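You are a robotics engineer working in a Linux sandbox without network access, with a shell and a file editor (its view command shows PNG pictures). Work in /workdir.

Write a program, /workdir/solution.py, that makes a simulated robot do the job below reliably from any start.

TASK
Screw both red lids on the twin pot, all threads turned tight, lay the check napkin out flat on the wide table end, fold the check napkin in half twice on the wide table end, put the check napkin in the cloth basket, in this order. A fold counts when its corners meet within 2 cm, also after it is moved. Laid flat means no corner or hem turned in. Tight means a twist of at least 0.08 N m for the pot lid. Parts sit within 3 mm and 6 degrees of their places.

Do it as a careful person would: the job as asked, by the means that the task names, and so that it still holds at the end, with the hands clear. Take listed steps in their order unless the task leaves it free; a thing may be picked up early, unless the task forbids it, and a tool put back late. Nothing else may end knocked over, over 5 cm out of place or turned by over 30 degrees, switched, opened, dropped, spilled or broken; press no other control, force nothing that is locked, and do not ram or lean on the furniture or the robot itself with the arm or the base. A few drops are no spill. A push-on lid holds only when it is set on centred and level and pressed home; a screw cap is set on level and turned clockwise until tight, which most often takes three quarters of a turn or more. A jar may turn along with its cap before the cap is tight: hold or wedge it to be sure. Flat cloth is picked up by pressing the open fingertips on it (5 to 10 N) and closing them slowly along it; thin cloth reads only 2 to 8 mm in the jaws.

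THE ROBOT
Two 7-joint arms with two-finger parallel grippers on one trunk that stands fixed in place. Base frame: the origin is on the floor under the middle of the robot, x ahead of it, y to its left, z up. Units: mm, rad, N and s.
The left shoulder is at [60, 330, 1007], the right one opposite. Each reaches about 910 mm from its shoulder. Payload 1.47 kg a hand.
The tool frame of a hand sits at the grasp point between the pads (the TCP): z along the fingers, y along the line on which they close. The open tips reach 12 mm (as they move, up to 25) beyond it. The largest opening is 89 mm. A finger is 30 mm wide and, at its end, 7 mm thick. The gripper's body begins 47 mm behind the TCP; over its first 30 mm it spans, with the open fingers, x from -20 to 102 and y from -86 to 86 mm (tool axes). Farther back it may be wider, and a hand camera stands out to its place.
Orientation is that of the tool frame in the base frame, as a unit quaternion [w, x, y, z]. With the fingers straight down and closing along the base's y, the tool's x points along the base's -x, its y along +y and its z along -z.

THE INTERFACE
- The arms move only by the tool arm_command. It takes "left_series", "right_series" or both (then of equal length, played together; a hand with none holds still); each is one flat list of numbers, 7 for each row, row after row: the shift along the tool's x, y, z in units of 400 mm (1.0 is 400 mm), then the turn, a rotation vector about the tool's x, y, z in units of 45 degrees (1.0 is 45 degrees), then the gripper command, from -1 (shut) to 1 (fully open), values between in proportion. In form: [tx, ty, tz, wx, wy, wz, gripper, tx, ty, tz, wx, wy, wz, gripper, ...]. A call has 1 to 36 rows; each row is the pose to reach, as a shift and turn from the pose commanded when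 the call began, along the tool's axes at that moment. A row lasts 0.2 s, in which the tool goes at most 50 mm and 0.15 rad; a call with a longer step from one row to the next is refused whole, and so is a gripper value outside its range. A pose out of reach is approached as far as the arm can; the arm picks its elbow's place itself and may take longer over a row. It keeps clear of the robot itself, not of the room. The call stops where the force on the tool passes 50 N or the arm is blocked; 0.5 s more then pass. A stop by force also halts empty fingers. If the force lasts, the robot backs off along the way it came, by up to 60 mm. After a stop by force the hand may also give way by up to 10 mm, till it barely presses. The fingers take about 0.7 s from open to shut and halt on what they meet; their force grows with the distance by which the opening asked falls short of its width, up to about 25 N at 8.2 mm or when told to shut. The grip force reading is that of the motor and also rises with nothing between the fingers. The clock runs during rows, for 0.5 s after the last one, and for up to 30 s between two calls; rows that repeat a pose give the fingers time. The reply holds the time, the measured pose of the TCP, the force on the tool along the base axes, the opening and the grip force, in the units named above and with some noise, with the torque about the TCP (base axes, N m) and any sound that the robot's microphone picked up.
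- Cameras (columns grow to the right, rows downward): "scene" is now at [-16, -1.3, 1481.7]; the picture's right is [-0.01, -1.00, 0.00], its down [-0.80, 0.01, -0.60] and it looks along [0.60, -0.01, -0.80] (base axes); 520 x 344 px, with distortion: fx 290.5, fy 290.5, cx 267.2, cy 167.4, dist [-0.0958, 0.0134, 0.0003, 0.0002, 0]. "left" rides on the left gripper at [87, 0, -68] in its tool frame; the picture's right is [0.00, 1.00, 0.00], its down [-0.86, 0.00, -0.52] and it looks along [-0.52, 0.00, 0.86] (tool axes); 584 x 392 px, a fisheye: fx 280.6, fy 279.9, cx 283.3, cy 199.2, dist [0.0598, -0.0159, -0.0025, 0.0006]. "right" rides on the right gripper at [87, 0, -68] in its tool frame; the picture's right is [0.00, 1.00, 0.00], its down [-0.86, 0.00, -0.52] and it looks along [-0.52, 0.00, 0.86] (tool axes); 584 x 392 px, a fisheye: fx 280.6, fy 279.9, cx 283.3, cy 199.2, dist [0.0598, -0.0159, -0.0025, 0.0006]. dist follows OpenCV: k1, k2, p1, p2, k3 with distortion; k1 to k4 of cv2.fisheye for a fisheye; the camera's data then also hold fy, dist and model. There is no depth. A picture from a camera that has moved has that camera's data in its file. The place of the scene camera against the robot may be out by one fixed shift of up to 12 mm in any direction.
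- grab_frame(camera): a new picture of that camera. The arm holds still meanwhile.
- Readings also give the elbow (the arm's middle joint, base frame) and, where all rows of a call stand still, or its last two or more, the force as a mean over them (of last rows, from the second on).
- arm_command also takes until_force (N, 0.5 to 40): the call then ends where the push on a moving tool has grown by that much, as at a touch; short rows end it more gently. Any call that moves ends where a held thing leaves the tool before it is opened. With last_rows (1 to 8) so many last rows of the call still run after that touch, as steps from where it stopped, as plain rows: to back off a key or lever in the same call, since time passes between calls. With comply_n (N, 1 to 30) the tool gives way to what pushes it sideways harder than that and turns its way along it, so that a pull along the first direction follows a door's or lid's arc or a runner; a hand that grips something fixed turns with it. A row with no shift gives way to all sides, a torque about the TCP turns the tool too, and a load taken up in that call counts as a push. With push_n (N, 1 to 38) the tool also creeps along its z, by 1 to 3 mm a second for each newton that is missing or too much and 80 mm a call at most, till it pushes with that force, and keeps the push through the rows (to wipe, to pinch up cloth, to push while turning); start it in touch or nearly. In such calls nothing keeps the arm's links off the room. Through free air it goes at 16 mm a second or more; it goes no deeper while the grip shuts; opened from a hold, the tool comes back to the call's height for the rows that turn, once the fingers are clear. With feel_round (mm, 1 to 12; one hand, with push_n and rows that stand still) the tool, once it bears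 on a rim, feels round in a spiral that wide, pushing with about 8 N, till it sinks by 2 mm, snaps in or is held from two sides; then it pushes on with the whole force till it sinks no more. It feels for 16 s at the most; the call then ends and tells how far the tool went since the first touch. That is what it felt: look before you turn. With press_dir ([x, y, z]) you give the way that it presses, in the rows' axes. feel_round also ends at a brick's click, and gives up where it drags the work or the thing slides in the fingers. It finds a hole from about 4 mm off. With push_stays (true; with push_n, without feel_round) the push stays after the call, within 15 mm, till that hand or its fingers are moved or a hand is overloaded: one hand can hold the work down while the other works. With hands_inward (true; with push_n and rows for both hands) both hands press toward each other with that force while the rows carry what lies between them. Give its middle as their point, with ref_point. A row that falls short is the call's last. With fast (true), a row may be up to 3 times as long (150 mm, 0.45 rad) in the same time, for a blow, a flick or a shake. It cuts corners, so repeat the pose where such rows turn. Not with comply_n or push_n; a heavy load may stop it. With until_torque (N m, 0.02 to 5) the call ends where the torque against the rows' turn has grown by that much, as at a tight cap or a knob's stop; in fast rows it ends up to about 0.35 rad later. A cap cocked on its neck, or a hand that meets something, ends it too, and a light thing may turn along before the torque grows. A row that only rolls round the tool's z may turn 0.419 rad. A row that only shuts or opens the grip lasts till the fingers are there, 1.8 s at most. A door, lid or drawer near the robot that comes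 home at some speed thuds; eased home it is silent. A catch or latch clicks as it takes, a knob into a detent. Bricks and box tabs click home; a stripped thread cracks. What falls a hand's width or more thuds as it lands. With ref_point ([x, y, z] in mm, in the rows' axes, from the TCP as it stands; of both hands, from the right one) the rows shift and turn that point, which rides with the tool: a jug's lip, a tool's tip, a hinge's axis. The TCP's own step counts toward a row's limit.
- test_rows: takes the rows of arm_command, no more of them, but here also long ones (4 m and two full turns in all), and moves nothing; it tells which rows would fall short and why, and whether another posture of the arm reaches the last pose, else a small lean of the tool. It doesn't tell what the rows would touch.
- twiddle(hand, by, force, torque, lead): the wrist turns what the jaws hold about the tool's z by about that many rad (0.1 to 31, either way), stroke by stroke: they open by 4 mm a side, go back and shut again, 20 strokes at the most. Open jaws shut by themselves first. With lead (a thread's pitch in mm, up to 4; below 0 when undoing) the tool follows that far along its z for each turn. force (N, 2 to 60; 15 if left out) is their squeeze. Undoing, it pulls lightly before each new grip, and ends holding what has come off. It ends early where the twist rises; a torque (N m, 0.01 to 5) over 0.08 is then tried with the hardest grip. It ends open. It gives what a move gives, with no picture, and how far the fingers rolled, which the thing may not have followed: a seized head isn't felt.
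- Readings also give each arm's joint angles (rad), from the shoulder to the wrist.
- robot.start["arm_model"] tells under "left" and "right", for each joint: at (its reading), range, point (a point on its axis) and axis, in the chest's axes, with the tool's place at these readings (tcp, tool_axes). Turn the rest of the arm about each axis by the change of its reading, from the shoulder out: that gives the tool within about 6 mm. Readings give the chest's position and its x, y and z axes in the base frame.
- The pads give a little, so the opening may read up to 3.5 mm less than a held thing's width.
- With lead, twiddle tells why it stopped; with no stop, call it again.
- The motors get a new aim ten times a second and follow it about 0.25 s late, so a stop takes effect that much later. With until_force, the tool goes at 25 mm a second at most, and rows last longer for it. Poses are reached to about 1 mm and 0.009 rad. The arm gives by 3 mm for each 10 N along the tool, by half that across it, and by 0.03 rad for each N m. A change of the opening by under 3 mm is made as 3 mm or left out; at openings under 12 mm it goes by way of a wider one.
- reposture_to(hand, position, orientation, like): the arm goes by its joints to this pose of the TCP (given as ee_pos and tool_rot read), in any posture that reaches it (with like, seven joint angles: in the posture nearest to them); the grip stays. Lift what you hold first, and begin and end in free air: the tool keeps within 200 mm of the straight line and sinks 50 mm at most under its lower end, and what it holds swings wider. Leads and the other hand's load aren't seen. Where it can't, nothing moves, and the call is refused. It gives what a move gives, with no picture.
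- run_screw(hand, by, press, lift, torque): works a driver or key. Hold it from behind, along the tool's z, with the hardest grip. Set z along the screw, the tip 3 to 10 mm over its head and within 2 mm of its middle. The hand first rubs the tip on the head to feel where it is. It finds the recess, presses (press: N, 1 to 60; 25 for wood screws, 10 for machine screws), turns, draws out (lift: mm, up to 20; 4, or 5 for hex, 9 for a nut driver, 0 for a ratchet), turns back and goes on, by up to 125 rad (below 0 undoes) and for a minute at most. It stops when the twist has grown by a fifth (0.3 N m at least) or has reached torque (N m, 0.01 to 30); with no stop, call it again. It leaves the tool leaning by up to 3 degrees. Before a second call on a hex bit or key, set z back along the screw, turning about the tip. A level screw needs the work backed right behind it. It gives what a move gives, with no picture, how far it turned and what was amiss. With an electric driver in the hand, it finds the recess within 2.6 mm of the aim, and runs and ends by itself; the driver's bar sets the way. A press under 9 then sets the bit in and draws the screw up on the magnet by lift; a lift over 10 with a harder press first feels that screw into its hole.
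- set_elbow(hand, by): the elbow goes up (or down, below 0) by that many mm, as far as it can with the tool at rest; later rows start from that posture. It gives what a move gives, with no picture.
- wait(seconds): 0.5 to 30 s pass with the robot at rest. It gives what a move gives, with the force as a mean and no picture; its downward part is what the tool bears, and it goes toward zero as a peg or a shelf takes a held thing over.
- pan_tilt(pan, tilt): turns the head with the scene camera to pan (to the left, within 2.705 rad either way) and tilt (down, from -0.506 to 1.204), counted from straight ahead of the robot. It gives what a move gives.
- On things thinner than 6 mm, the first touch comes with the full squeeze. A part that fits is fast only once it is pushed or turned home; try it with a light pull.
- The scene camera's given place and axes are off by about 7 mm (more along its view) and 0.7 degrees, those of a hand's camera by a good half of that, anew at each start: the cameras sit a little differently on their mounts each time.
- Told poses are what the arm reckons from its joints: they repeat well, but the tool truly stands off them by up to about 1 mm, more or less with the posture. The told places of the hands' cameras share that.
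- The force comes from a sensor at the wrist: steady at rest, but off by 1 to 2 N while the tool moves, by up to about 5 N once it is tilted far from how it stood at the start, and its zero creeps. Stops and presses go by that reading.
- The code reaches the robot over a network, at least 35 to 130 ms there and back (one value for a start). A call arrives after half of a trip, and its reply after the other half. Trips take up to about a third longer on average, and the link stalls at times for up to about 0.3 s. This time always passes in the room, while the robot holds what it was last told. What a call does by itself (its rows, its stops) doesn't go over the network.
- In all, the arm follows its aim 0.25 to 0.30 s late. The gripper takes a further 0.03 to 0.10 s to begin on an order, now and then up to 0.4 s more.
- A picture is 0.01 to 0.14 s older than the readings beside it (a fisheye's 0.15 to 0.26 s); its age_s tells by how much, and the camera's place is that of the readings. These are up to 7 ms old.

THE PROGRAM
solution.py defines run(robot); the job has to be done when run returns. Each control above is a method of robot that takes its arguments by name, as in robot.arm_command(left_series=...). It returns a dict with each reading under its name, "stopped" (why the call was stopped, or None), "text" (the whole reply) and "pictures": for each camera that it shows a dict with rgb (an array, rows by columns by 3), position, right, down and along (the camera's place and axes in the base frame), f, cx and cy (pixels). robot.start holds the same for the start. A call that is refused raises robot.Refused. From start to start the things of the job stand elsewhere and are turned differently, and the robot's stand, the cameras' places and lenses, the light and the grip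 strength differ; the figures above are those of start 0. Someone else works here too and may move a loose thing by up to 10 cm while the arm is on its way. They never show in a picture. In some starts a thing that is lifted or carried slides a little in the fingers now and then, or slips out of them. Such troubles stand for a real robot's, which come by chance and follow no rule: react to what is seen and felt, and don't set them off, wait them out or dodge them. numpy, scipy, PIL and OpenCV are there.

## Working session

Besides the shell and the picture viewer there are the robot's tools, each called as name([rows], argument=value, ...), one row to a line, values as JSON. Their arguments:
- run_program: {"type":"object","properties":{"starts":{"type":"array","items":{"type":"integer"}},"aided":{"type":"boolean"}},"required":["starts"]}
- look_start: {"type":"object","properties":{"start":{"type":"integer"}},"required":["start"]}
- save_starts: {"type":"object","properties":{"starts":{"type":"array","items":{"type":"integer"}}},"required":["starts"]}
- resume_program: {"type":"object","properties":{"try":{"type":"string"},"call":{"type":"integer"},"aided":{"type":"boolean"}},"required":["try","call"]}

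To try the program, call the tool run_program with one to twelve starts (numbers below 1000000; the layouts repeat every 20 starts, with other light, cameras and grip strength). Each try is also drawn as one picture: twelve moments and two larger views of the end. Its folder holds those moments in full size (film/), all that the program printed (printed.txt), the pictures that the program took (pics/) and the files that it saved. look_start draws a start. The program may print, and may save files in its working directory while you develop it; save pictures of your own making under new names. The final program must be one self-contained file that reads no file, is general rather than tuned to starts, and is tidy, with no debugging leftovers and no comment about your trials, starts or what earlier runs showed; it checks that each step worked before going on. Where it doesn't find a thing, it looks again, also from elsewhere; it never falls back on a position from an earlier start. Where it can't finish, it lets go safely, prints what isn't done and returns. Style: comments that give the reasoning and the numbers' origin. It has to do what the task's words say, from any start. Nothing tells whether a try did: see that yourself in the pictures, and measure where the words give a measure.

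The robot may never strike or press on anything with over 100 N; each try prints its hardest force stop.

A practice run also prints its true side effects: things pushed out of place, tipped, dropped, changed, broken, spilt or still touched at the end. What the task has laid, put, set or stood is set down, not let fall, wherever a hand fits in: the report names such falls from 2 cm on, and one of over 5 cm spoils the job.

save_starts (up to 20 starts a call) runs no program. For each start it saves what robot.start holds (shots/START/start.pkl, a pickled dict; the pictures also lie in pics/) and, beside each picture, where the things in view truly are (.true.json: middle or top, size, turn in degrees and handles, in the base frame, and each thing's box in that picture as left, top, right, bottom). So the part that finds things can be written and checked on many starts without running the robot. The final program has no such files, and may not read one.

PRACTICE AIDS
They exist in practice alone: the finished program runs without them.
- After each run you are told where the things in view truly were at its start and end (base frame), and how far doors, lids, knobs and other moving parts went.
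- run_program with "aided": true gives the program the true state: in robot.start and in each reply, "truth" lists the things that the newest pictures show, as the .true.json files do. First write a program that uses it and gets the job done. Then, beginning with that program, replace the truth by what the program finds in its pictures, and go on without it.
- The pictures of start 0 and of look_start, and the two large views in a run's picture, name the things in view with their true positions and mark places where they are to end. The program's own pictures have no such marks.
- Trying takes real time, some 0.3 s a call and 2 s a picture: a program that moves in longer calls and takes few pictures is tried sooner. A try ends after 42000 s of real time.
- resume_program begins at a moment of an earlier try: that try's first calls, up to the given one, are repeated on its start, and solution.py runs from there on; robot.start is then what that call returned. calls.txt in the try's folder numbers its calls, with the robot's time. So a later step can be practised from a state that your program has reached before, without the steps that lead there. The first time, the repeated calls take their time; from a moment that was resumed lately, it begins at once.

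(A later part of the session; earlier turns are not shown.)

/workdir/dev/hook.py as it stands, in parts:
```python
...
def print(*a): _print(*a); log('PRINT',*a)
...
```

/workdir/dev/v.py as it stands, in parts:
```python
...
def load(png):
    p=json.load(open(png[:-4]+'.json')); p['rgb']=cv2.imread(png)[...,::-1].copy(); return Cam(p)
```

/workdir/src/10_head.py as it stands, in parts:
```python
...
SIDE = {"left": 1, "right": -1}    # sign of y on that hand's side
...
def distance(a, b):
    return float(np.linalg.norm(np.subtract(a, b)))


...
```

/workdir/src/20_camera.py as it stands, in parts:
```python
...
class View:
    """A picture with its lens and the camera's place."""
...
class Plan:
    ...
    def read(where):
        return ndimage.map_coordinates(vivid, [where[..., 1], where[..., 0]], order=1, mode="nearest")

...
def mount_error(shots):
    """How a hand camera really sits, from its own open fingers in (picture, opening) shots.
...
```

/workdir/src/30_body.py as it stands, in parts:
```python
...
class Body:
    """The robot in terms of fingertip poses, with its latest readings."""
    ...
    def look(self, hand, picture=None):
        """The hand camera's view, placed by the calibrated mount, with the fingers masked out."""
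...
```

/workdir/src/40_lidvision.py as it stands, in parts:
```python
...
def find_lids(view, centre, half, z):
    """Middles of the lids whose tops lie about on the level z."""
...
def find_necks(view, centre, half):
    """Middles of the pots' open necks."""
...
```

run_program(starts=[2,5,9,16,21,33], aided=true)

```text
start 2: the program ran to its end; ended at 27 s after 15 calls; force stops 0; side effects: none; picture: runs/012_start2/film.png
truly, at the start (base frame, mm): twin pot middle [538.0, -239.0, 759.0], turned -95.0 degrees; pot lid middle [438.0, -184.0, 731.0], turned -95.0 degrees; pot lid middle [429.0, -274.0, 731.0], turned -95.0 degrees; check napkin middle [531.0, 70.0, 739.0], its own corners [[468.0, 124.0, 724.0], [510.0, -10.0, 731.0], [483.0, -41.0, 738.0], [575.0, 144.0, 721.0]], 30% lying open; wide table end top [515.0, 50.0, 720.0], turned 90.0 degrees; cloth basket top [478.0, 394.0, 724.0], turned -101.0 degrees; pot tray middle [483.0, -234.0, 726.0], turned -95.0 degrees; cloth basket middle [478.0, 394.0, 737.0], turned -101.0 degrees
truly, at the end (base frame, mm): twin pot middle [538.0, -239.0, 759.0], turned -95.0 degrees; pot lid middle [438.0, -184.0, 731.0], turned -95.0 degrees; pot lid middle [429.0, -274.0, 731.0], turned -95.0 degrees; check napkin middle [531.0, 70.0, 739.0], its own corners [[468.0, 124.0, 724.0], [510.0, -10.0, 731.0], [483.0, -41.0, 738.0], [575.0, 144.0, 721.0]], 30% lying open; wide table end top [515.0, 50.0, 720.0], turned 90.0 degrees; cloth basket top [478.0, 394.0, 724.0], turned -101.0 degrees; cloth basket middle [478.0, 394.0, 737.0], turned -101.0 degrees; pot tray middle [483.0, -234.0, 726.0], turned -95.0 degrees; pastry brush middle [645.0, 590.0, 726.0], turned -94.0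 degrees

start 5: the program ran to its end; ended at 27 s after 15 calls; force stops 0; side effects: none; picture: runs/012_start5/film.png
truly, at the start (base frame, mm): twin pot middle [594.0, -239.0, 759.0], turned -90.0 degrees; pot lid middle [489.0, -194.0, 731.0], turned -90.0 degrees; pot lid middle [489.0, -284.0, 731.0], turned -90.0 degrees; check napkin middle [581.0, 70.0, 739.0], its own corners [[518.0, 124.0, 724.0], [560.0, -10.0, 731.0], [533.0, -41.0, 738.0], [625.0, 144.0, 721.0]], 30% lying open; wide table end top [565.0, 50.0, 720.0], turned 90.0 degrees; cloth basket top [500.0, 425.0, 724.0], turned -94.0 degrees; cloth basket middle [500.0, 425.0, 737.0], turned -94.0 degrees; pot tray middle [539.0, -239.0, 726.0], turned -90.0 degrees
truly, at the end (base frame, mm): twin pot middle [594.0, -239.0, 759.0], turned -90.0 degrees; pot lid middle [489.0, -194.0, 731.0], turned -90.0 degrees; pot lid middle [489.0, -284.0, 731.0], turned -90.0 degrees; check napkin middle [581.0, 70.0, 739.0], its own corners [[518.0, 124.0, 724.0], [560.0, -10.0, 731.0], [533.0, -41.0, 738.0], [625.0, 144.0, 721.0]], 30% lying open; wide table end top [565.0, 50.0, 720.0], turned 90.0 degrees; cloth basket top [500.0, 425.0, 724.0], turned -94.0 degrees; cloth basket middle [500.0, 425.0, 737.0], turned -94.0 degrees; pot tray middle [539.0, -239.0, 726.0], turned -90.0 degrees

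start 9: the program ran to its end; ended at 27 s after 15 calls; force stops 0; side effects: none; picture: runs/012_start9/film.png
truly, at the start (base frame, mm): twin pot middle [683.0, -279.0, 759.0], turned -107.0 degrees; pot lid middle [595.0, -206.0, 731.0], turned -107.0 degrees; pot lid middle [569.0, -292.0, 731.0], turned -107.0 degrees; check napkin middle [681.0, 71.0, 739.0], its own corners [[618.0, 124.0, 724.0], [660.0, -10.0, 731.0], [633.0, -40.0, 738.0], [725.0, 144.0, 721.0]], 30% lying open; wide table end top [665.0, 50.0, 720.0], turned 90.0 degrees; cloth basket top [616.0, 481.0, 724.0], turned -97.0 degrees; dish cloth middle [581.0, -551.0, 723.0], its own corners [[644.0, -607.0, 721.0], [645.0, -600.0, 723.0], [642.0, -600.0, 724.0], [639.0, -605.0, 725.0]], 27% lying open; food container middle [760.0, -540.0, 746.0], turned 94.0 degrees
truly, at the end (base frame, mm): twin pot middle [683.0, -279.0, 759.0], turned -107.0 degrees; pot lid middle [595.0, -206.0, 731.0], turned -107.0 degrees; pot lid middle [569.0, -292.0, 731.0], turned -107.0 degrees; check napkin middle [681.0, 71.0, 739.0], its own corners [[618.0, 124.0, 724.0], [660.0, -10.0, 731.0], [633.0, -40.0, 738.0], [725.0, 144.0, 721.0]], 30% lying open; wide table end top [665.0, 50.0, 720.0], turned 90.0 degrees; cloth basket top [616.0, 481.0, 724.0], turned -97.0 degrees; cloth basket middle [616.0, 481.0, 737.0], turned -97.0 degrees; pot tray middle [630.0, -263.0, 726.0], turned -107.0 degrees

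start 16: the program ran to its end; ended at 27 s after 15 calls; force stops 0; side effects: none; picture: runs/012_start16/film.png
truly, at the start (base frame, mm): twin pot middle [533.0, -192.0, 759.0], turned -86.0 degrees; pot lid middle [425.0, -155.0, 731.0], turned -86.0 degrees; pot lid middle [432.0, -245.0, 731.0], turned -86.0 degrees; check napkin middle [531.0, 120.0, 739.0], its own corners [[468.0, 174.0, 724.0], [510.0, 40.0, 731.0], [483.0, 9.0, 738.0], [575.0, 194.0, 721.0]], 30% lying open; wide table end top [515.0, 100.0, 720.0], turned 90.0 degrees; cloth basket top [443.0, 497.0, 724.0], turned -91.0 degrees; cloth basket middle [443.0, 497.0, 737.0], turned -91.0 degrees; pot tray middle [478.0, -197.0, 726.0], turned -86.0 degrees
truly, at the end (base frame, mm): twin pot middle [533.0, -192.0, 759.0], turned -86.0 degrees; pot lid middle [425.0, -155.0, 731.0], turned -86.0 degrees; pot lid middle [432.0, -245.0, 731.0], turned -86.0 degrees; check napkin middle [531.0, 120.0, 739.0], its own corners [[468.0, 174.0, 724.0], [510.0, 40.0, 731.0], [483.0, 9.0, 738.0], [575.0, 194.0, 721.0]], 30% lying open; wide table end top [515.0, 100.0, 720.0], turned 90.0 degrees; cloth basket top [443.0, 497.0, 724.0], turned -91.0 degrees; cloth basket middle [443.0, 497.0, 737.0], turned -91.0 degrees; pot tray middle [478.0, -197.0, 726.0], turned -86.0 degrees; pastry brush middle [645.0, 640.0, 726.0], turned -94.0 degrees

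start 21: the program ran to its end; ended at 27 s after 15 calls; force stops 0; side effects: none; picture: runs/012_start21/film.png
truly, at the start (base frame, mm): twin pot middle [733.0, -419.0, 759.0], turned -90.0 degrees; pot lid middle [627.0, -375.0, 731.0], turned -90.0 degrees; pot lid middle [628.0, -465.0, 731.0], turned -90.0 degrees; check napkin middle [731.0, -79.0, 739.0], its own corners [[668.0, -26.0, 724.0], [710.0, -160.0, 731.0], [683.0, -190.0, 738.0], [775.0, -6.0, 721.0]], 30% lying open; wide table end top [715.0, -100.0, 720.0], turned 90.0 degrees; cloth basket top [667.0, 238.0, 724.0], turned -89.0 degrees; cloth basket middle [667.0, 238.0, 737.0], turned -89.0 degrees; dish cloth middle [631.0, -701.0, 723.0], its own corners [[694.0, -757.0, 721.0], [695.0, -750.0, 723.0], [692.0, -750.0, 724.0], [689.0, -755.0, 725.0]], 27% lying open
truly, at the end (base frame, mm): twin pot middle [733.0, -419.0, 759.0], turned -90.0 degrees; pot lid middle [627.0, -375.0, 731.0], turned -90.0 degrees; pot lid middle [628.0, -465.0, 731.0], turned -90.0 degrees; check napkin middle [731.0, -79.0, 739.0], its own corners [[668.0, -26.0, 724.0], [710.0, -160.0, 731.0], [683.0, -190.0, 738.0], [775.0, -6.0, 721.0]], 30% lying open; wide table end top [715.0, -100.0, 720.0], turned 90.0 degrees; cloth basket top [667.0, 238.0, 724.0], turned -89.0 degrees; cloth basket middle [667.0, 238.0, 737.0], turned -89.0 degrees

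start 33: the program ran to its end; ended at 27 s after 15 calls; force stops 0; side effects: none; picture: runs/012_start33/film.png
truly, at the start (base frame, mm): twin pot middle [536.0, -323.0, 759.0], turned -87.0 degrees; pot lid middle [429.0, -284.0, 731.0], turned -87.0 degrees; pot lid middle [434.0, -374.0, 731.0], turned -87.0 degrees; check napkin middle [531.0, 20.0, 739.0], its own corners [[468.0, 74.0, 724.0], [510.0, -60.0, 731.0], [483.0, -91.0, 738.0], [575.0, 94.0, 721.0]], 30% lying open; wide table end top [515.0, 0.0, 720.0], turned 90.0 degrees; cloth basket top [476.0, 331.0, 724.0], turned -88.0 degrees; cloth basket middle [476.0, 331.0, 737.0], turned -88.0 degrees; pot tray middle [481.0, -326.0, 726.0], turned -87.0 degrees
truly, at the end (base frame, mm): twin pot middle [536.0, -323.0, 759.0], turned -87.0 degrees; pot lid middle [429.0, -284.0, 731.0], turned -87.0 degrees; pot lid middle [434.0, -374.0, 731.0], turned -87.0 degrees; check napkin middle [531.0, 20.0, 739.0], its own corners [[468.0, 74.0, 724.0], [510.0, -60.0, 731.0], [483.0, -91.0, 738.0], [575.0, 94.0, 721.0]], 30% lying open; wide table end top [515.0, 0.0, 720.0], turned 90.0 degrees; cloth basket top [476.0, 331.0, 724.0], turned -88.0 degrees; cloth basket middle [476.0, 331.0, 737.0], turned -88.0 degrees; pastry brush middle [645.0, 540.0, 726.0], turned -94.0 degrees
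```

```bash
cd /workdir
ls runs/012_start2; cat runs/012_start2/log.txt | cut -c1-200; cat >> dev/t.py <<'EOF'
class FakeRobot:
    def __init__(s,r): s.start=r
def view_of(f,mount=None):
    d=pickle.load(open(f,'rb')); b=Body(FakeRobot(d['readings'])); b.mount=d['mount'] if mount is None else {h:mount for h in SIDE}
    v=View(d['pic']) if d['camera']=='scene' else b.look(d['camera'],d['pic']); v.d=d; v.b=b; return v
def tr(v,name): return [t for t in v.d['readings'].get('truth') or [] if t['name']==name]
EOF
cat > dev/cal2.py <<'EOF'
exec(open('/workdir/dev/t.py').read())
for st in (2,5,9,16,21,33):
    for h in ('left','right'):
        F=sorted(glob.glob(f'runs/012_start{st}/v*_{h}.pkl'))[:3]; D=[pickle.load(open(f,'rb')) for f in F]
        sh=[(d['pic'],d['readings'][h+'_opening']) for d in D]
        e=mount_error(sh)
        print(st,h,e*[1,1,1,57,57,57],'singles',[(mount_error([s])-e)[:3].round(1).tolist() for s in sh])
    V=[view_of(f,e) for f in F]; pot=tr(V[1],'twin pot')[0]; lids=np.array(sorted([t['centre'][:2] for t in tr(V[1],'pot lid')],key=lambda c:c[1]))
    m=(pot['centre'][:2]+lids.mean(0))/2
    for v in V:
        L=np.array(sorted(find_lids(v,m,130,738),key=lambda c:c[1])); N=np.array(sorted(find_necks(v,m,130),key=lambda c:c[1]))
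        print('    ',(L-np.c_[lids,[738,738]]).ravel().round(1) if len(L)==2 else L,(N.mean(0)-pot['centre'][:2],round(distance(*N),1)) if len(N)==2 else N.ravel())
EOF
python3 dev/cal2.py
```

```text
calls.txt
film
film.png
log.txt
pics
printed.txt
solution.py
v003_scene.pkl
v005_right.pkl
v006_left.pkl
v008_right.pkl
v009_left.pkl
v011_right.pkl
v012_left.pkl
v015_right.pkl
#1 t=5.6 L[330,440,240] y180 l[0,0] e0.2 op88.8 F[-0.1,-0.1,0.1] tz0.0 R[330,-441,240] y180 l[0,0] e0.7 op88.8 F[0.2,0.3,-0.3] tz0.0      | pot[538, -239, 759]-95/0 lid[438, -184, 731]-95/0 lid[429, -
#3 pic scene
#4 t=10.6 R[486,-234,150] y90 l[0,0] e0.8 op88.8 F[-0.1,0.6,-0.1] tz-0.01 L[478,435,183] y90 l[0,-15] e0.6 op88.8 F[-0.2,0.1,-0.2] tz0.0      | pot[538, -239, 759]-95/0 lid[438, -184, 731]-95/0 lid[42
#5 pic right
#6 pic left
#7 t=14.8 R[486,-235,150] y180 l[0,0] e0.4 op88.8 F[0.0,0.7,0.2] tz-0.01 L[437,394,182] y180 l[15,0] e0.8 op88.8 F[-0.6,0.1,-0.1] tz0.0      | pot[538, -239, 759]-95/0 lid[438, -184, 731]-95/0 lid[429
#8 pic right
#9 pic left
#10 t=18.9 R[486,-234,150] y270 l[0,0] e0.4 op88.8 F[-0.2,0.3,-0.2] tz0.0 L[478,354,183] y270 l[0,15] e0.7 op88.8 F[-0.2,-0.1,0.0] tz0.01      | pot[538, -239, 759]-95/0 lid[438, -184, 731]-95/0 lid[4
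#11 pic right
#12 pic left
#13 t=22.7 L[329,440,240] y180 l[0,0] e0.8 op88.8 F[-0.2,-0.1,-0.1] tz-0.01      | pot[538, -239, 759]-95/0 lid[438, -184, 731]-95/0 lid[429, -274, 731]-95/0 ray[483, -234, 726]-95/0
#14 t=26.7 R[429,60,281] y180 l[20,0] e1.6 op88.8 F[-0.1,0.6,-0.4] tz-0.04      | pot[538, -239, 759]-95/0 lid[438, -184, 731]-95/0 lid[429, -274, 731]-95/0 ray[483, -234, 726]-95/0
#15 pic right
2 left [ 3.41 -2.93 -2.46 -0.37 -1.07  0.01] singles [[-1.2, 0.4, -1.5], [-1.4, -0.0, -1.5], [-1.3, -0.0, -1.6]]
2 right [ 2.81 -0.69  2.86 -0.06 -0.   -0.06] singles [[0.0, 0.1, 0.0], [0.0, 0.2, -0.0], [-0.0, 0.1, -0.1]]
     [[ 429.65 -276.26  739.72]
 [ 438.11 -186.18  740.73]
 [ 507.63 -130.08  738.62]] (array([ 0.46, -1.19]), 82.8)
     [1.9 0.9 2.6 1.2 1.1 2.8] (array([1.32, 0.91]), 82.7)
     [-0.8  1.4  3.3 -1.2  1.6  2.5] (array([-0.37,  1.46]), 82.5)
5 left [-2.95 -0.25 -1.3  -0.28 -0.15  0.05] singles [[-0.1, 0.3, -0.2], [-0.1, -0.1, -0.2], [-0.3, -6.2, -4.0]]
5 right [-2.18 -0.57 -0.33 -0.24 -0.84  0.09] singles [[-1.0, 0.1, -1.1], [-1.0, 0.2, -1.2], [-0.9, -0.1, -1.1]]
     [0.4 1.4 0.7 0.1 2.6 3.3] (array([0.52, 1.88]), 83.7)
     [-2.1  0.8  3.4 -2.4  1.8  3.8] (array([-0.65,  1.09]), 82.5)
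     [-1.3 -1.6  3.8 -0.7 -0.4  1.8] (array([-0.2, -0.3]), 83.4)
9 left [-3.34 -4.67 -0.75 -0.05 -0.73 -0.34] singles [[-0.8, 0.2, -1.0], [-1.1, 0.1, -0.8], [-0.8, 0.3, -1.0]]
9 right [-2.42  1.7   1.04 -0.23 -0.4   0.06] singles [[-0.4, -0.0, -0.6], [-0.5, 0.0, -0.5], [-0.4, 0.1, -0.5]]
     [-0.2 -0.4  1.4  0.4  0.6  2.7] (array([-0.42, -0.76]), 83.1)
     [-0.5  0.7  2.2  0.3  1.3  1.7] (array([-0.41, -0.12]), 82.5)
     [-0.8  0.3  2.3  0.2  0.9  1.4] (array([-0.57, -0.42]), 82.9)
16 left [ 2.64 -4.12  1.63  0.19 -0.   -0.44] singles [[0.1, 1.4, -0.1], [-0.2, -0.2, 0.0], [0.1, -0.7, -3.4]]
16 right [-2.16 -4.81  1.76  0.09 -0.35 -0.18] singles [[-0.3, 0.4, -0.5], [-0.5, -0.1, -0.4], [-0.3, 0.2, -0.4]]
     [-0.  -0.9  0.3 -0.5 -0.6  1. ] (array([-0.23,  0.11]), 82.6)
     [-0.7 -0.4  1.9 -1.1 -0.2  1.4] (array([-0.33,  0.33]), 82.3)
     [-1.3 -0.6  2.4 -1.2 -0.2  0.8] (array([-0.78,  0.49]), 82.9)
21 left [ 6.89  1.09  0.23 -0.66 -1.1   0.  ] singles [[-1.3, 0.1, -1.7], [-1.3, -0.1, -1.6], [-1.2, 0.1, -1.6]]
21 right [ 0.2   0.09 -4.85  0.15 -0.03 -0.12] singles [[0.1, -0.2, -0.1], [-0.0, 0.1, 0.0], [-0.1, 0.1, -0.0]]
     [ 0.3 -1.4  2.9  0.6 -0.7  3.8] (array([ 0.34, -0.45]), 82.9)
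     [1.7 0.6 2.7 2.1 1.  2.7] (array([0.95, 0.41]), 82.7)
     [-0.3  1.7  3.7  0.3  2.3  2.9] (array([-0.12,  1.19]), 82.7)
33 left [ 8.22  0.31 -8.23 -0.19  0.04 -0.27] singles [[0.1, 0.6, 0.1], [-0.0, 0.6, 0.1], [0.0, 0.7, -0.0]]
33 right [ 7.77  1.13 -4.2  -0.03 -0.67 -0.17] singles [[-0.8, 0.2, -1.1], [-6.3, 8.9, 7.1], [-0.8, 0.2, -1.0]]
     [ 0.9 -0.8  0.8  1.  -0.2  2.2] (array([ 1.21, -0.37]), 83.3)
     [0.1 0.8 2.4 0.1 1.3 3.1] (array([1.01, 0.13]), 82.7)
     [-1.8 -0.7  4.2 -1.   0.2  2.2] (array([-0.27, -0.45]), 83.0)
```

```bash
cd /workdir && ls -la . src dev runs && cat dev/build.sh
```

```text
.:
total 64
drwxr-xr-x  8 agent agent  4096 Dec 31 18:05 .
drwxr-xr-x 22 root  root   4096 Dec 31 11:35 ..
drwxr-xr-x  2 agent agent  4096 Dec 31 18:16 dev
drwxr-xr-x  2 agent agent  4096 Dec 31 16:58 pics
drwxr-xr-x 19 agent agent  4096 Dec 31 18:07 runs
drwxr-xr-x 22 agent agent  4096 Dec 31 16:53 shots
-rw-r--r--  1 agent agent 26496 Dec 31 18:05 solution.py
drwxr-xr-x  2 agent agent  4096 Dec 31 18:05 src
drwxr-xr-x  3 agent agent  4096 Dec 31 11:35 start0

dev:
total 96
drwxr-xr-x 2 agent agent 4096 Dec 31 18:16 .
drwxr-xr-x 8 agent agent 4096 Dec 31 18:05 ..
-rw-r--r-- 1 agent agent 8130 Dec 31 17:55 base.py
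-rwxr-xr-x 1 agent agent  114 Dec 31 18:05 build.sh
-rw-r--r-- 1 agent agent 3395 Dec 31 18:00 cal.py
-rw-r--r-- 1 agent agent  899 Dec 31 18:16 cal2.py
-rw-r--r-- 1 agent agent 1725 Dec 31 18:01 col.py
-rw-r--r-- 1 agent agent  706 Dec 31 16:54 e1.py
-rw-r--r-- 1 agent agent  391 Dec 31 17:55 e10.py
-rw-r--r-- 1 agent agent  815 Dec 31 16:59 e2.py
-rw-r--r-- 1 agent agent 1062 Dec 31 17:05 e3.py
-rw-r--r-- 1 agent agent  624 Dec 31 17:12 e4.py
-rw-r--r-- 1 agent agent  602 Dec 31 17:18 e5.py
-rw-r--r-- 1 agent agent 1396 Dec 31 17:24 e6.py
-rw-r--r-- 1 agent agent 1456 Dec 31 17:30 e7.py
-rw-r--r-- 1 agent agent  633 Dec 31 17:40 e8.py
-rw-r--r-- 1 agent agent 1793 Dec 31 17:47 e9.py
-rw-r--r-- 1 agent agent 2062 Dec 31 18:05 hook.py
-rwxr-xr-x 1 agent agent   65 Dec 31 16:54 mk.sh
-rwxr-xr-x 1 agent agent  663 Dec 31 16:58 mont.py
-rw-r--r-- 1 agent agent  631 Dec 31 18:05 s1.py
-rw-r--r-- 1 agent agent 1361 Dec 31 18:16 t.py
-rw-r--r-- 1 agent agent  167 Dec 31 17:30 v.py

runs:
total 76
drwxr-xr-x 19 agent agent 4096 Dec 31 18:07 .
drwxr-xr-x  8 agent agent 4096 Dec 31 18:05 ..
drwxr-xr-x  4 agent agent 4096 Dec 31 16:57 002_start0
drwxr-xr-x  4 agent agent 4096 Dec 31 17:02 003_start0
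drwxr-xr-x  4 agent agent 4096 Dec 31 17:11 004_start0
drwxr-xr-x  4 agent agent 4096 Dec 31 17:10 004_start1
drwxr-xr-x  4 agent agent 4096 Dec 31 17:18 005_start0
drwxr-xr-x  4 agent agent 4096 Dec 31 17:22 006_start0
drwxr-xr-x  4 agent agent 4096 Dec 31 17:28 007_start0
drwxr-xr-x  4 agent agent 4096 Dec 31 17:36 008_start1
drwxr-xr-x  3 agent agent 4096 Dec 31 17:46 009_start1
drwxr-xr-x  4 agent agent 4096 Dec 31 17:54 010_start1
drwxr-xr-x  4 agent agent 4096 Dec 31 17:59 011_start1
drwxr-xr-x  4 agent agent 4096 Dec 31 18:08 012_start16
drwxr-xr-x  4 agent agent 4096 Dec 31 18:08 012_start2
drwxr-xr-x  4 agent agent 4096 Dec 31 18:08 012_start21
drwxr-xr-x  4 agent agent 4096 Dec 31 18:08 012_start33
drwxr-xr-x  4 agent agent 4096 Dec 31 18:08 012_start5
drwxr-xr-x  4 agent agent 4096 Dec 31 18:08 012_start9

src:
total 40
drwxr-xr-x 2 agent agent 4096 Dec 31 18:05 .
drwxr-xr-x 8 agent agent 4096 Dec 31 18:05 ..
-rw-r--r-- 1 agent agent 2055 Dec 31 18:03 10_head.py
-rw-r--r-- 1 agent agent 8584 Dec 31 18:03 20_camera.py
-rw-r--r-- 1 agent agent 9220 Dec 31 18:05 30_body.py
-rw-r--r-- 1 agent agent 3944 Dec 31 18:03 40_lidvision.py
#!/bin/bash
cd /workdir; cat src/*.py "$@" > solution.py; python3 -m py_compile solution.py && rm -rf __pycache__
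```

```bash
cd /workdir && cat src/10_head.py src/20_camera.py
```

```text
"""Screw the lids on the twin pot, then spread, fold and put away the check napkin.

Lengths are mm, angles degrees unless named otherwise; places are in the base frame.
"""
from dataclasses import dataclass, replace

import cv2
import numpy as np
from scipy import ndimage
from scipy.optimize import least_squares
from scipy.spatial.transform import Rotation

# Sizes of the furniture and the things, as measured. Their places are always looked for.
TABLE_Z = 720.0                    # height of the table top
TABLE_DEPTH = 360.0                # of the wide table end, front to back
TRAY_FLOOR = 4.0                   # above the table top
LID_RADIUS, LID_HEIGHT = 29.0, 14.0
RIM_RADIUS = 24.4                  # middle of the thin rim of a pot's neck
RIM_Z = TABLE_Z + TRAY_FLOOR + 70.0
NECK_SPACING = 80.0
BASKET_SIZE, BASKET_HEIGHT, BASKET_FLOOR = np.array([260.0, 200.0]), 35.0, 4.0
LONG, SHORT = 400.0, 260.0         # the napkin's hems
DIAGONAL = float(np.hypot(LONG, SHORT))

# The robot.
SIDE = {"left": 1, "right": -1}    # sign of y on that hand's side
OTHER = {"left": "right", "right": "left"}
OPEN = 89.0
TIP = 25.0                         # the fingertips lie this far past the TCP up to 60 mm of opening
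FINGER_WIDTH, FINGER_THICKNESS = 30.0, 7.0


class Setback(Exception):
    """A step did not work; the caller looks again and retries."""


def unit(vector):
    vector = np.asarray(vector, float)
    return vector / np.linalg.norm(vector)


def heading(angle):
    """Level unit vector(s) at that angle from the base's x."""
    angle = np.radians(angle)
    return np.stack([np.cos(angle), np.sin(angle)], -1)


def bearing(vector):
    return float(np.degrees(np.arctan2(vector[1], vector[0])))


def across(vector):
    """The level vector a quarter turn to the left."""
    return np.array([-vector[1], vector[0]])


def distance(a, b):
    return float(np.linalg.norm(np.subtract(a, b)))


def above(place, height):
    """The point that high over the table top."""
    return np.array([place[0], place[1], TABLE_Z + height])


# ---------------------------------------------------------------- cameras

# A hand camera's nominal mount in the tool frame: its place, and its right, down and along.
MOUNT_PLACE = np.array([87.0, 0.0, -68.0])
MOUNT_PITCH = 31.2
MOUNT_AXES = Rotation.from_euler("y", -MOUNT_PITCH, degrees=True).apply([[0, 1, 0], [-1, 0, 0], [0, 0, 1]])


class View:
    """A picture with its lens and the camera's place."""

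    def __init__(self, picture, place=None, axes=None):
        self.rgb = picture["rgb"]
        self.place = np.array(picture["position"] if place is None else place, float)
        self.axes = np.array([picture[k] for k in ("right", "down", "along")] if axes is None else axes, float)
        self.focal = np.array([picture["f"], picture.get("fy", picture["f"])])
        self.centre = np.array([picture["cx"], picture["cy"]])
        self.dist = np.array(picture["dist"], float)
        self.fisheye = picture["model"] == "fisheye"
        # Pixels that show the room. The fisheye goes dark 310 px from its centre.
        rows, columns = np.indices(self.rgb.shape[:2])
        self.clear = (np.hypot(columns - self.centre[0], rows - self.centre[1]) < 310).astype(np.uint8)

    def project(self, points):
        x, y, z = np.moveaxis((np.asarray(points, float) - self.place) @ self.axes.T, -1, 0)
        k = self.dist
        if self.fisheye:
            radius = np.hypot(x, y) + 1e-9
            angle = np.arctan2(radius, z)
            scale = angle * np.polyval([k[3], k[2], k[1], k[0], 1], angle ** 2) / radius
            u, v = x * scale, y * scale
        else:
            x, y = x / np.maximum(z, 1e-3), y / np.maximum(z, 1e-3)
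            r2 = x * x + y * y
            scale = np.polyval([k[4], k[1], k[0], 1], r2)
            u = x * scale + 2 * k[2] * x * y + k[3] * (r2 + 2 * x * x)
            v = y * scale + 2 * k[3] * x * y + k[2] * (r2 + 2 * y * y)
        return np.stack([u, v], -1) * self.focal + self.centre

    def sample(self, points):
        """Colours at a 2-D array of points, and whether each of them is in sight."""
        pixels = np.clip(self.project(points), -1e4, 1e4).astype(np.float32)
        rgb = cv2.remap(self.rgb.astype(np.float32), pixels, None, cv2.INTER_LINEAR)
        return rgb, cv2.remap(self.clear, pixels, None, cv2.INTER_NEAREST) > 0

    def onto(self, points, z):
        """Where the sight lines through these points meet the level z."""
        rays = np.asarray(points, float) - self.place
        return (self.place + rays * (z - self.place[2]) / rays[..., 2:])[..., :2]


class Plan:
    """A view redrawn from straight above, true to scale for things on the level z."""

    def __init__(self, view, centre, half, z, cell=1.0):
        self.view, self.z, self.cell = view, z, cell
        half = np.broadcast_to(half, 2)
        self.origin = np.asarray(centre[:2], float) - half
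        self.xy = self.origin + cell * np.moveaxis(np.indices((2 * half / cell).astype(int) + 1), 0, -1)
        self.rgb, self.seen = view.sample(np.dstack([self.xy, np.full(self.xy.shape[:2], z)]))
        # Log ratios to green depend little on light and shade, and a camera's cast shifts them
        # by under 0.08. (redness, blueness): table (1.0, 0.1), tray (-0.7, -0.4), basket
        # (0.2, -0.4), napkin from white (0, -0.1) to yellow (0.15, -0.9). The 4 tames dark noise.
        logs = np.log(cv2.GaussianBlur(self.rgb, (0, 0), 0.8) + 4)
        self.redness, self.blueness = logs[..., 0] - logs[..., 1], logs[..., 2] - logs[..., 1]

    def index(self, places):
        return (np.asarray(places, float) - self.origin) / self.cell

    def at(self, layer, places):
        """A layer's values at these places; zero off the plan."""
        return ndimage.map_coordinates(layer.astype(np.float32), np.moveaxis(self.index(places), -1, 0), order=1)

    def inside(self, polygon):
        """Mask of the convex hull of these places."""
        mask = np.zeros(self.seen.shape, np.uint8)
        hull = cv2.convexHull(np.round(self.index(polygon)[:, ::-1]).astype(np.int32))
        return cv2.fillConvexPoly(mask, hull, 1) > 0

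    def disc(self, diameter):
        size = 2 * int(diameter / self.cell / 2) + 1
        return cv2.getStructuringElement(cv2.MORPH_ELLIPSE, (size, size))

    def opened(self, mask, diameter):
        return cv2.morphologyEx(mask.astype(np.uint8), cv2.MORPH_OPEN, self.disc(diameter)) > 0

    def closed(self, mask, diameter):
        return cv2.morphologyEx(mask.astype(np.uint8), cv2.MORPH_CLOSE, self.disc(diameter)) > 0

    def grown(self, mask, by):
        return cv2.dilate(mask.astype(np.uint8), self.disc(2 * by)) > 0

    def area(self, mask):
        return float(mask.sum()) * self.cell ** 2


def best_patch(mask, weight=None):
    """The connected part of a mask that holds the most weight (or area)."""
    labels, count = ndimage.label(mask)
    if not count:
        return mask
    return labels == 1 + np.argmax(ndimage.sum(mask if weight is None else weight, labels, range(1, count + 1)))


def mounted_view(picture, error):
    """A hand camera's view in the tool frame; error is its mount's shift (mm) and turn (rad)."""
    return View(picture, MOUNT_PLACE + error[:3], Rotation.from_rotvec(error[3:]).apply(MOUNT_AXES))


def finger_outline(opening):
    """Points on the open fingers' silhouette, the edges' directions and a point inside (tool frame).

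    The four edges of a finger: its end, the end and the rear side of its pad, and its back."""
    face = opening / 2 + 1.3       # the pad's rounded border lies this far behind its face
    edges = [((15, face + 2, 11), (15, face + 5, 11), 4),
             ((12, face + 0.25, 12), (-10, face + 0.25, 12), 10),
             ((-15, face - 0.15, 8), (-15, face - 0.15, -14), 10),
             ((15, face + 7.5, 10), (15, face + 7.5, -1), 7)]
    rows = [np.array([point, unit(np.subtract(end, start)), (0, face + 2, 0)]) * [1, side, 1]
            for side in (1, -1) for start, end, count in edges for point in np.linspace(start, end, count)]
    return np.moveaxis(np.array(rows), 1, 0)


def find_finger_edges(picture, opening, error, search):
    """Where the fingers' outline shows in a picture: pixels, outward normals and which are good."""
    view = mounted_view(picture, error)
    points, directions, inner = finger_outline(opening)
    pixels = view.project(points)
    normals = (view.project(points + directions) - pixels)[:, ::-1] * [1, -1]
    normals /= np.linalg.norm(normals, axis=1, keepdims=True)
    normals *= np.sign(((pixels - view.project(inner)) * normals).sum(1))[:, None]
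    # The fingers are dark and grey; everything behind them is brighter or more colourful.
    rgb = view.rgb.astype(np.float32)
    vivid = ndimage.gaussian_filter(np.sqrt(2 * rgb.max(2) - rgb.min(2)), 0.7)

    def read(where):
        return ndimage.map_coordinates(vivid, [where[..., 1], where[..., 0]], order=1, mode="nearest")

    shifts = np.moveaxis(np.indices((2 * search + 1,) * 2) - search, 0, -1).reshape(-1, 1, 2)
    for finger in (points[:, 1] > 0, points[:, 1] < 0):
        tried, out = pixels[finger] + shifts, normals[finger]
        score = np.clip(read(tried + 1.5 * out) - read(tried - 1.5 * out), -1, 2)
        score -= 0.15 * np.clip(read(tried - 3 * out) - 8, 0, 9)
        pixels[finger] = tried[score.sum(1).argmax()]
    offsets = np.arange(-3, 3.01, 0.1)
    lines = pixels[:, None] + offsets[:, None] * normals[:, None]
    rise = read(lines + 0.8 * normals[:, None]) ** 2 - read(lines - 0.8 * normals[:, None]) ** 2
    best = rise.argmax(1)
    good = (rise.max(1) > 12) & (best > 0) & (best < len(offsets) - 1)
    return lines[np.arange(len(best)), best], normals, good


def mount_error(shots):
    """How a hand camera really sits, from its own open fingers in (picture, opening) shots.

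    Mounts are off by some 4 mm and 0.4 degrees (the weak priors), too much for a lid on its neck."""
    error = np.zeros(6)
    for search in (24, 0):
        found = [find_finger_edges(picture, opening, error, search) for picture, opening in shots]

        def misfit(guess):
            view = mounted_view(shots[0][0], guess)
            gaps = [(good * ((view.project(finger_outline(opening)[0]) - pixels) * normals).sum(1))
                    for (_, opening), (pixels, normals, good) in zip(shots, found)]
            return np.concatenate(gaps + [guess[:3] / 4, guess[3:] / 0.005])

        error = least_squares(misfit, error, loss="cauchy", f_scale=0.5 + search / 8,
                              x_scale=[1, 1, 1, 0.005, 0.005, 0.005]).x
    return error
```

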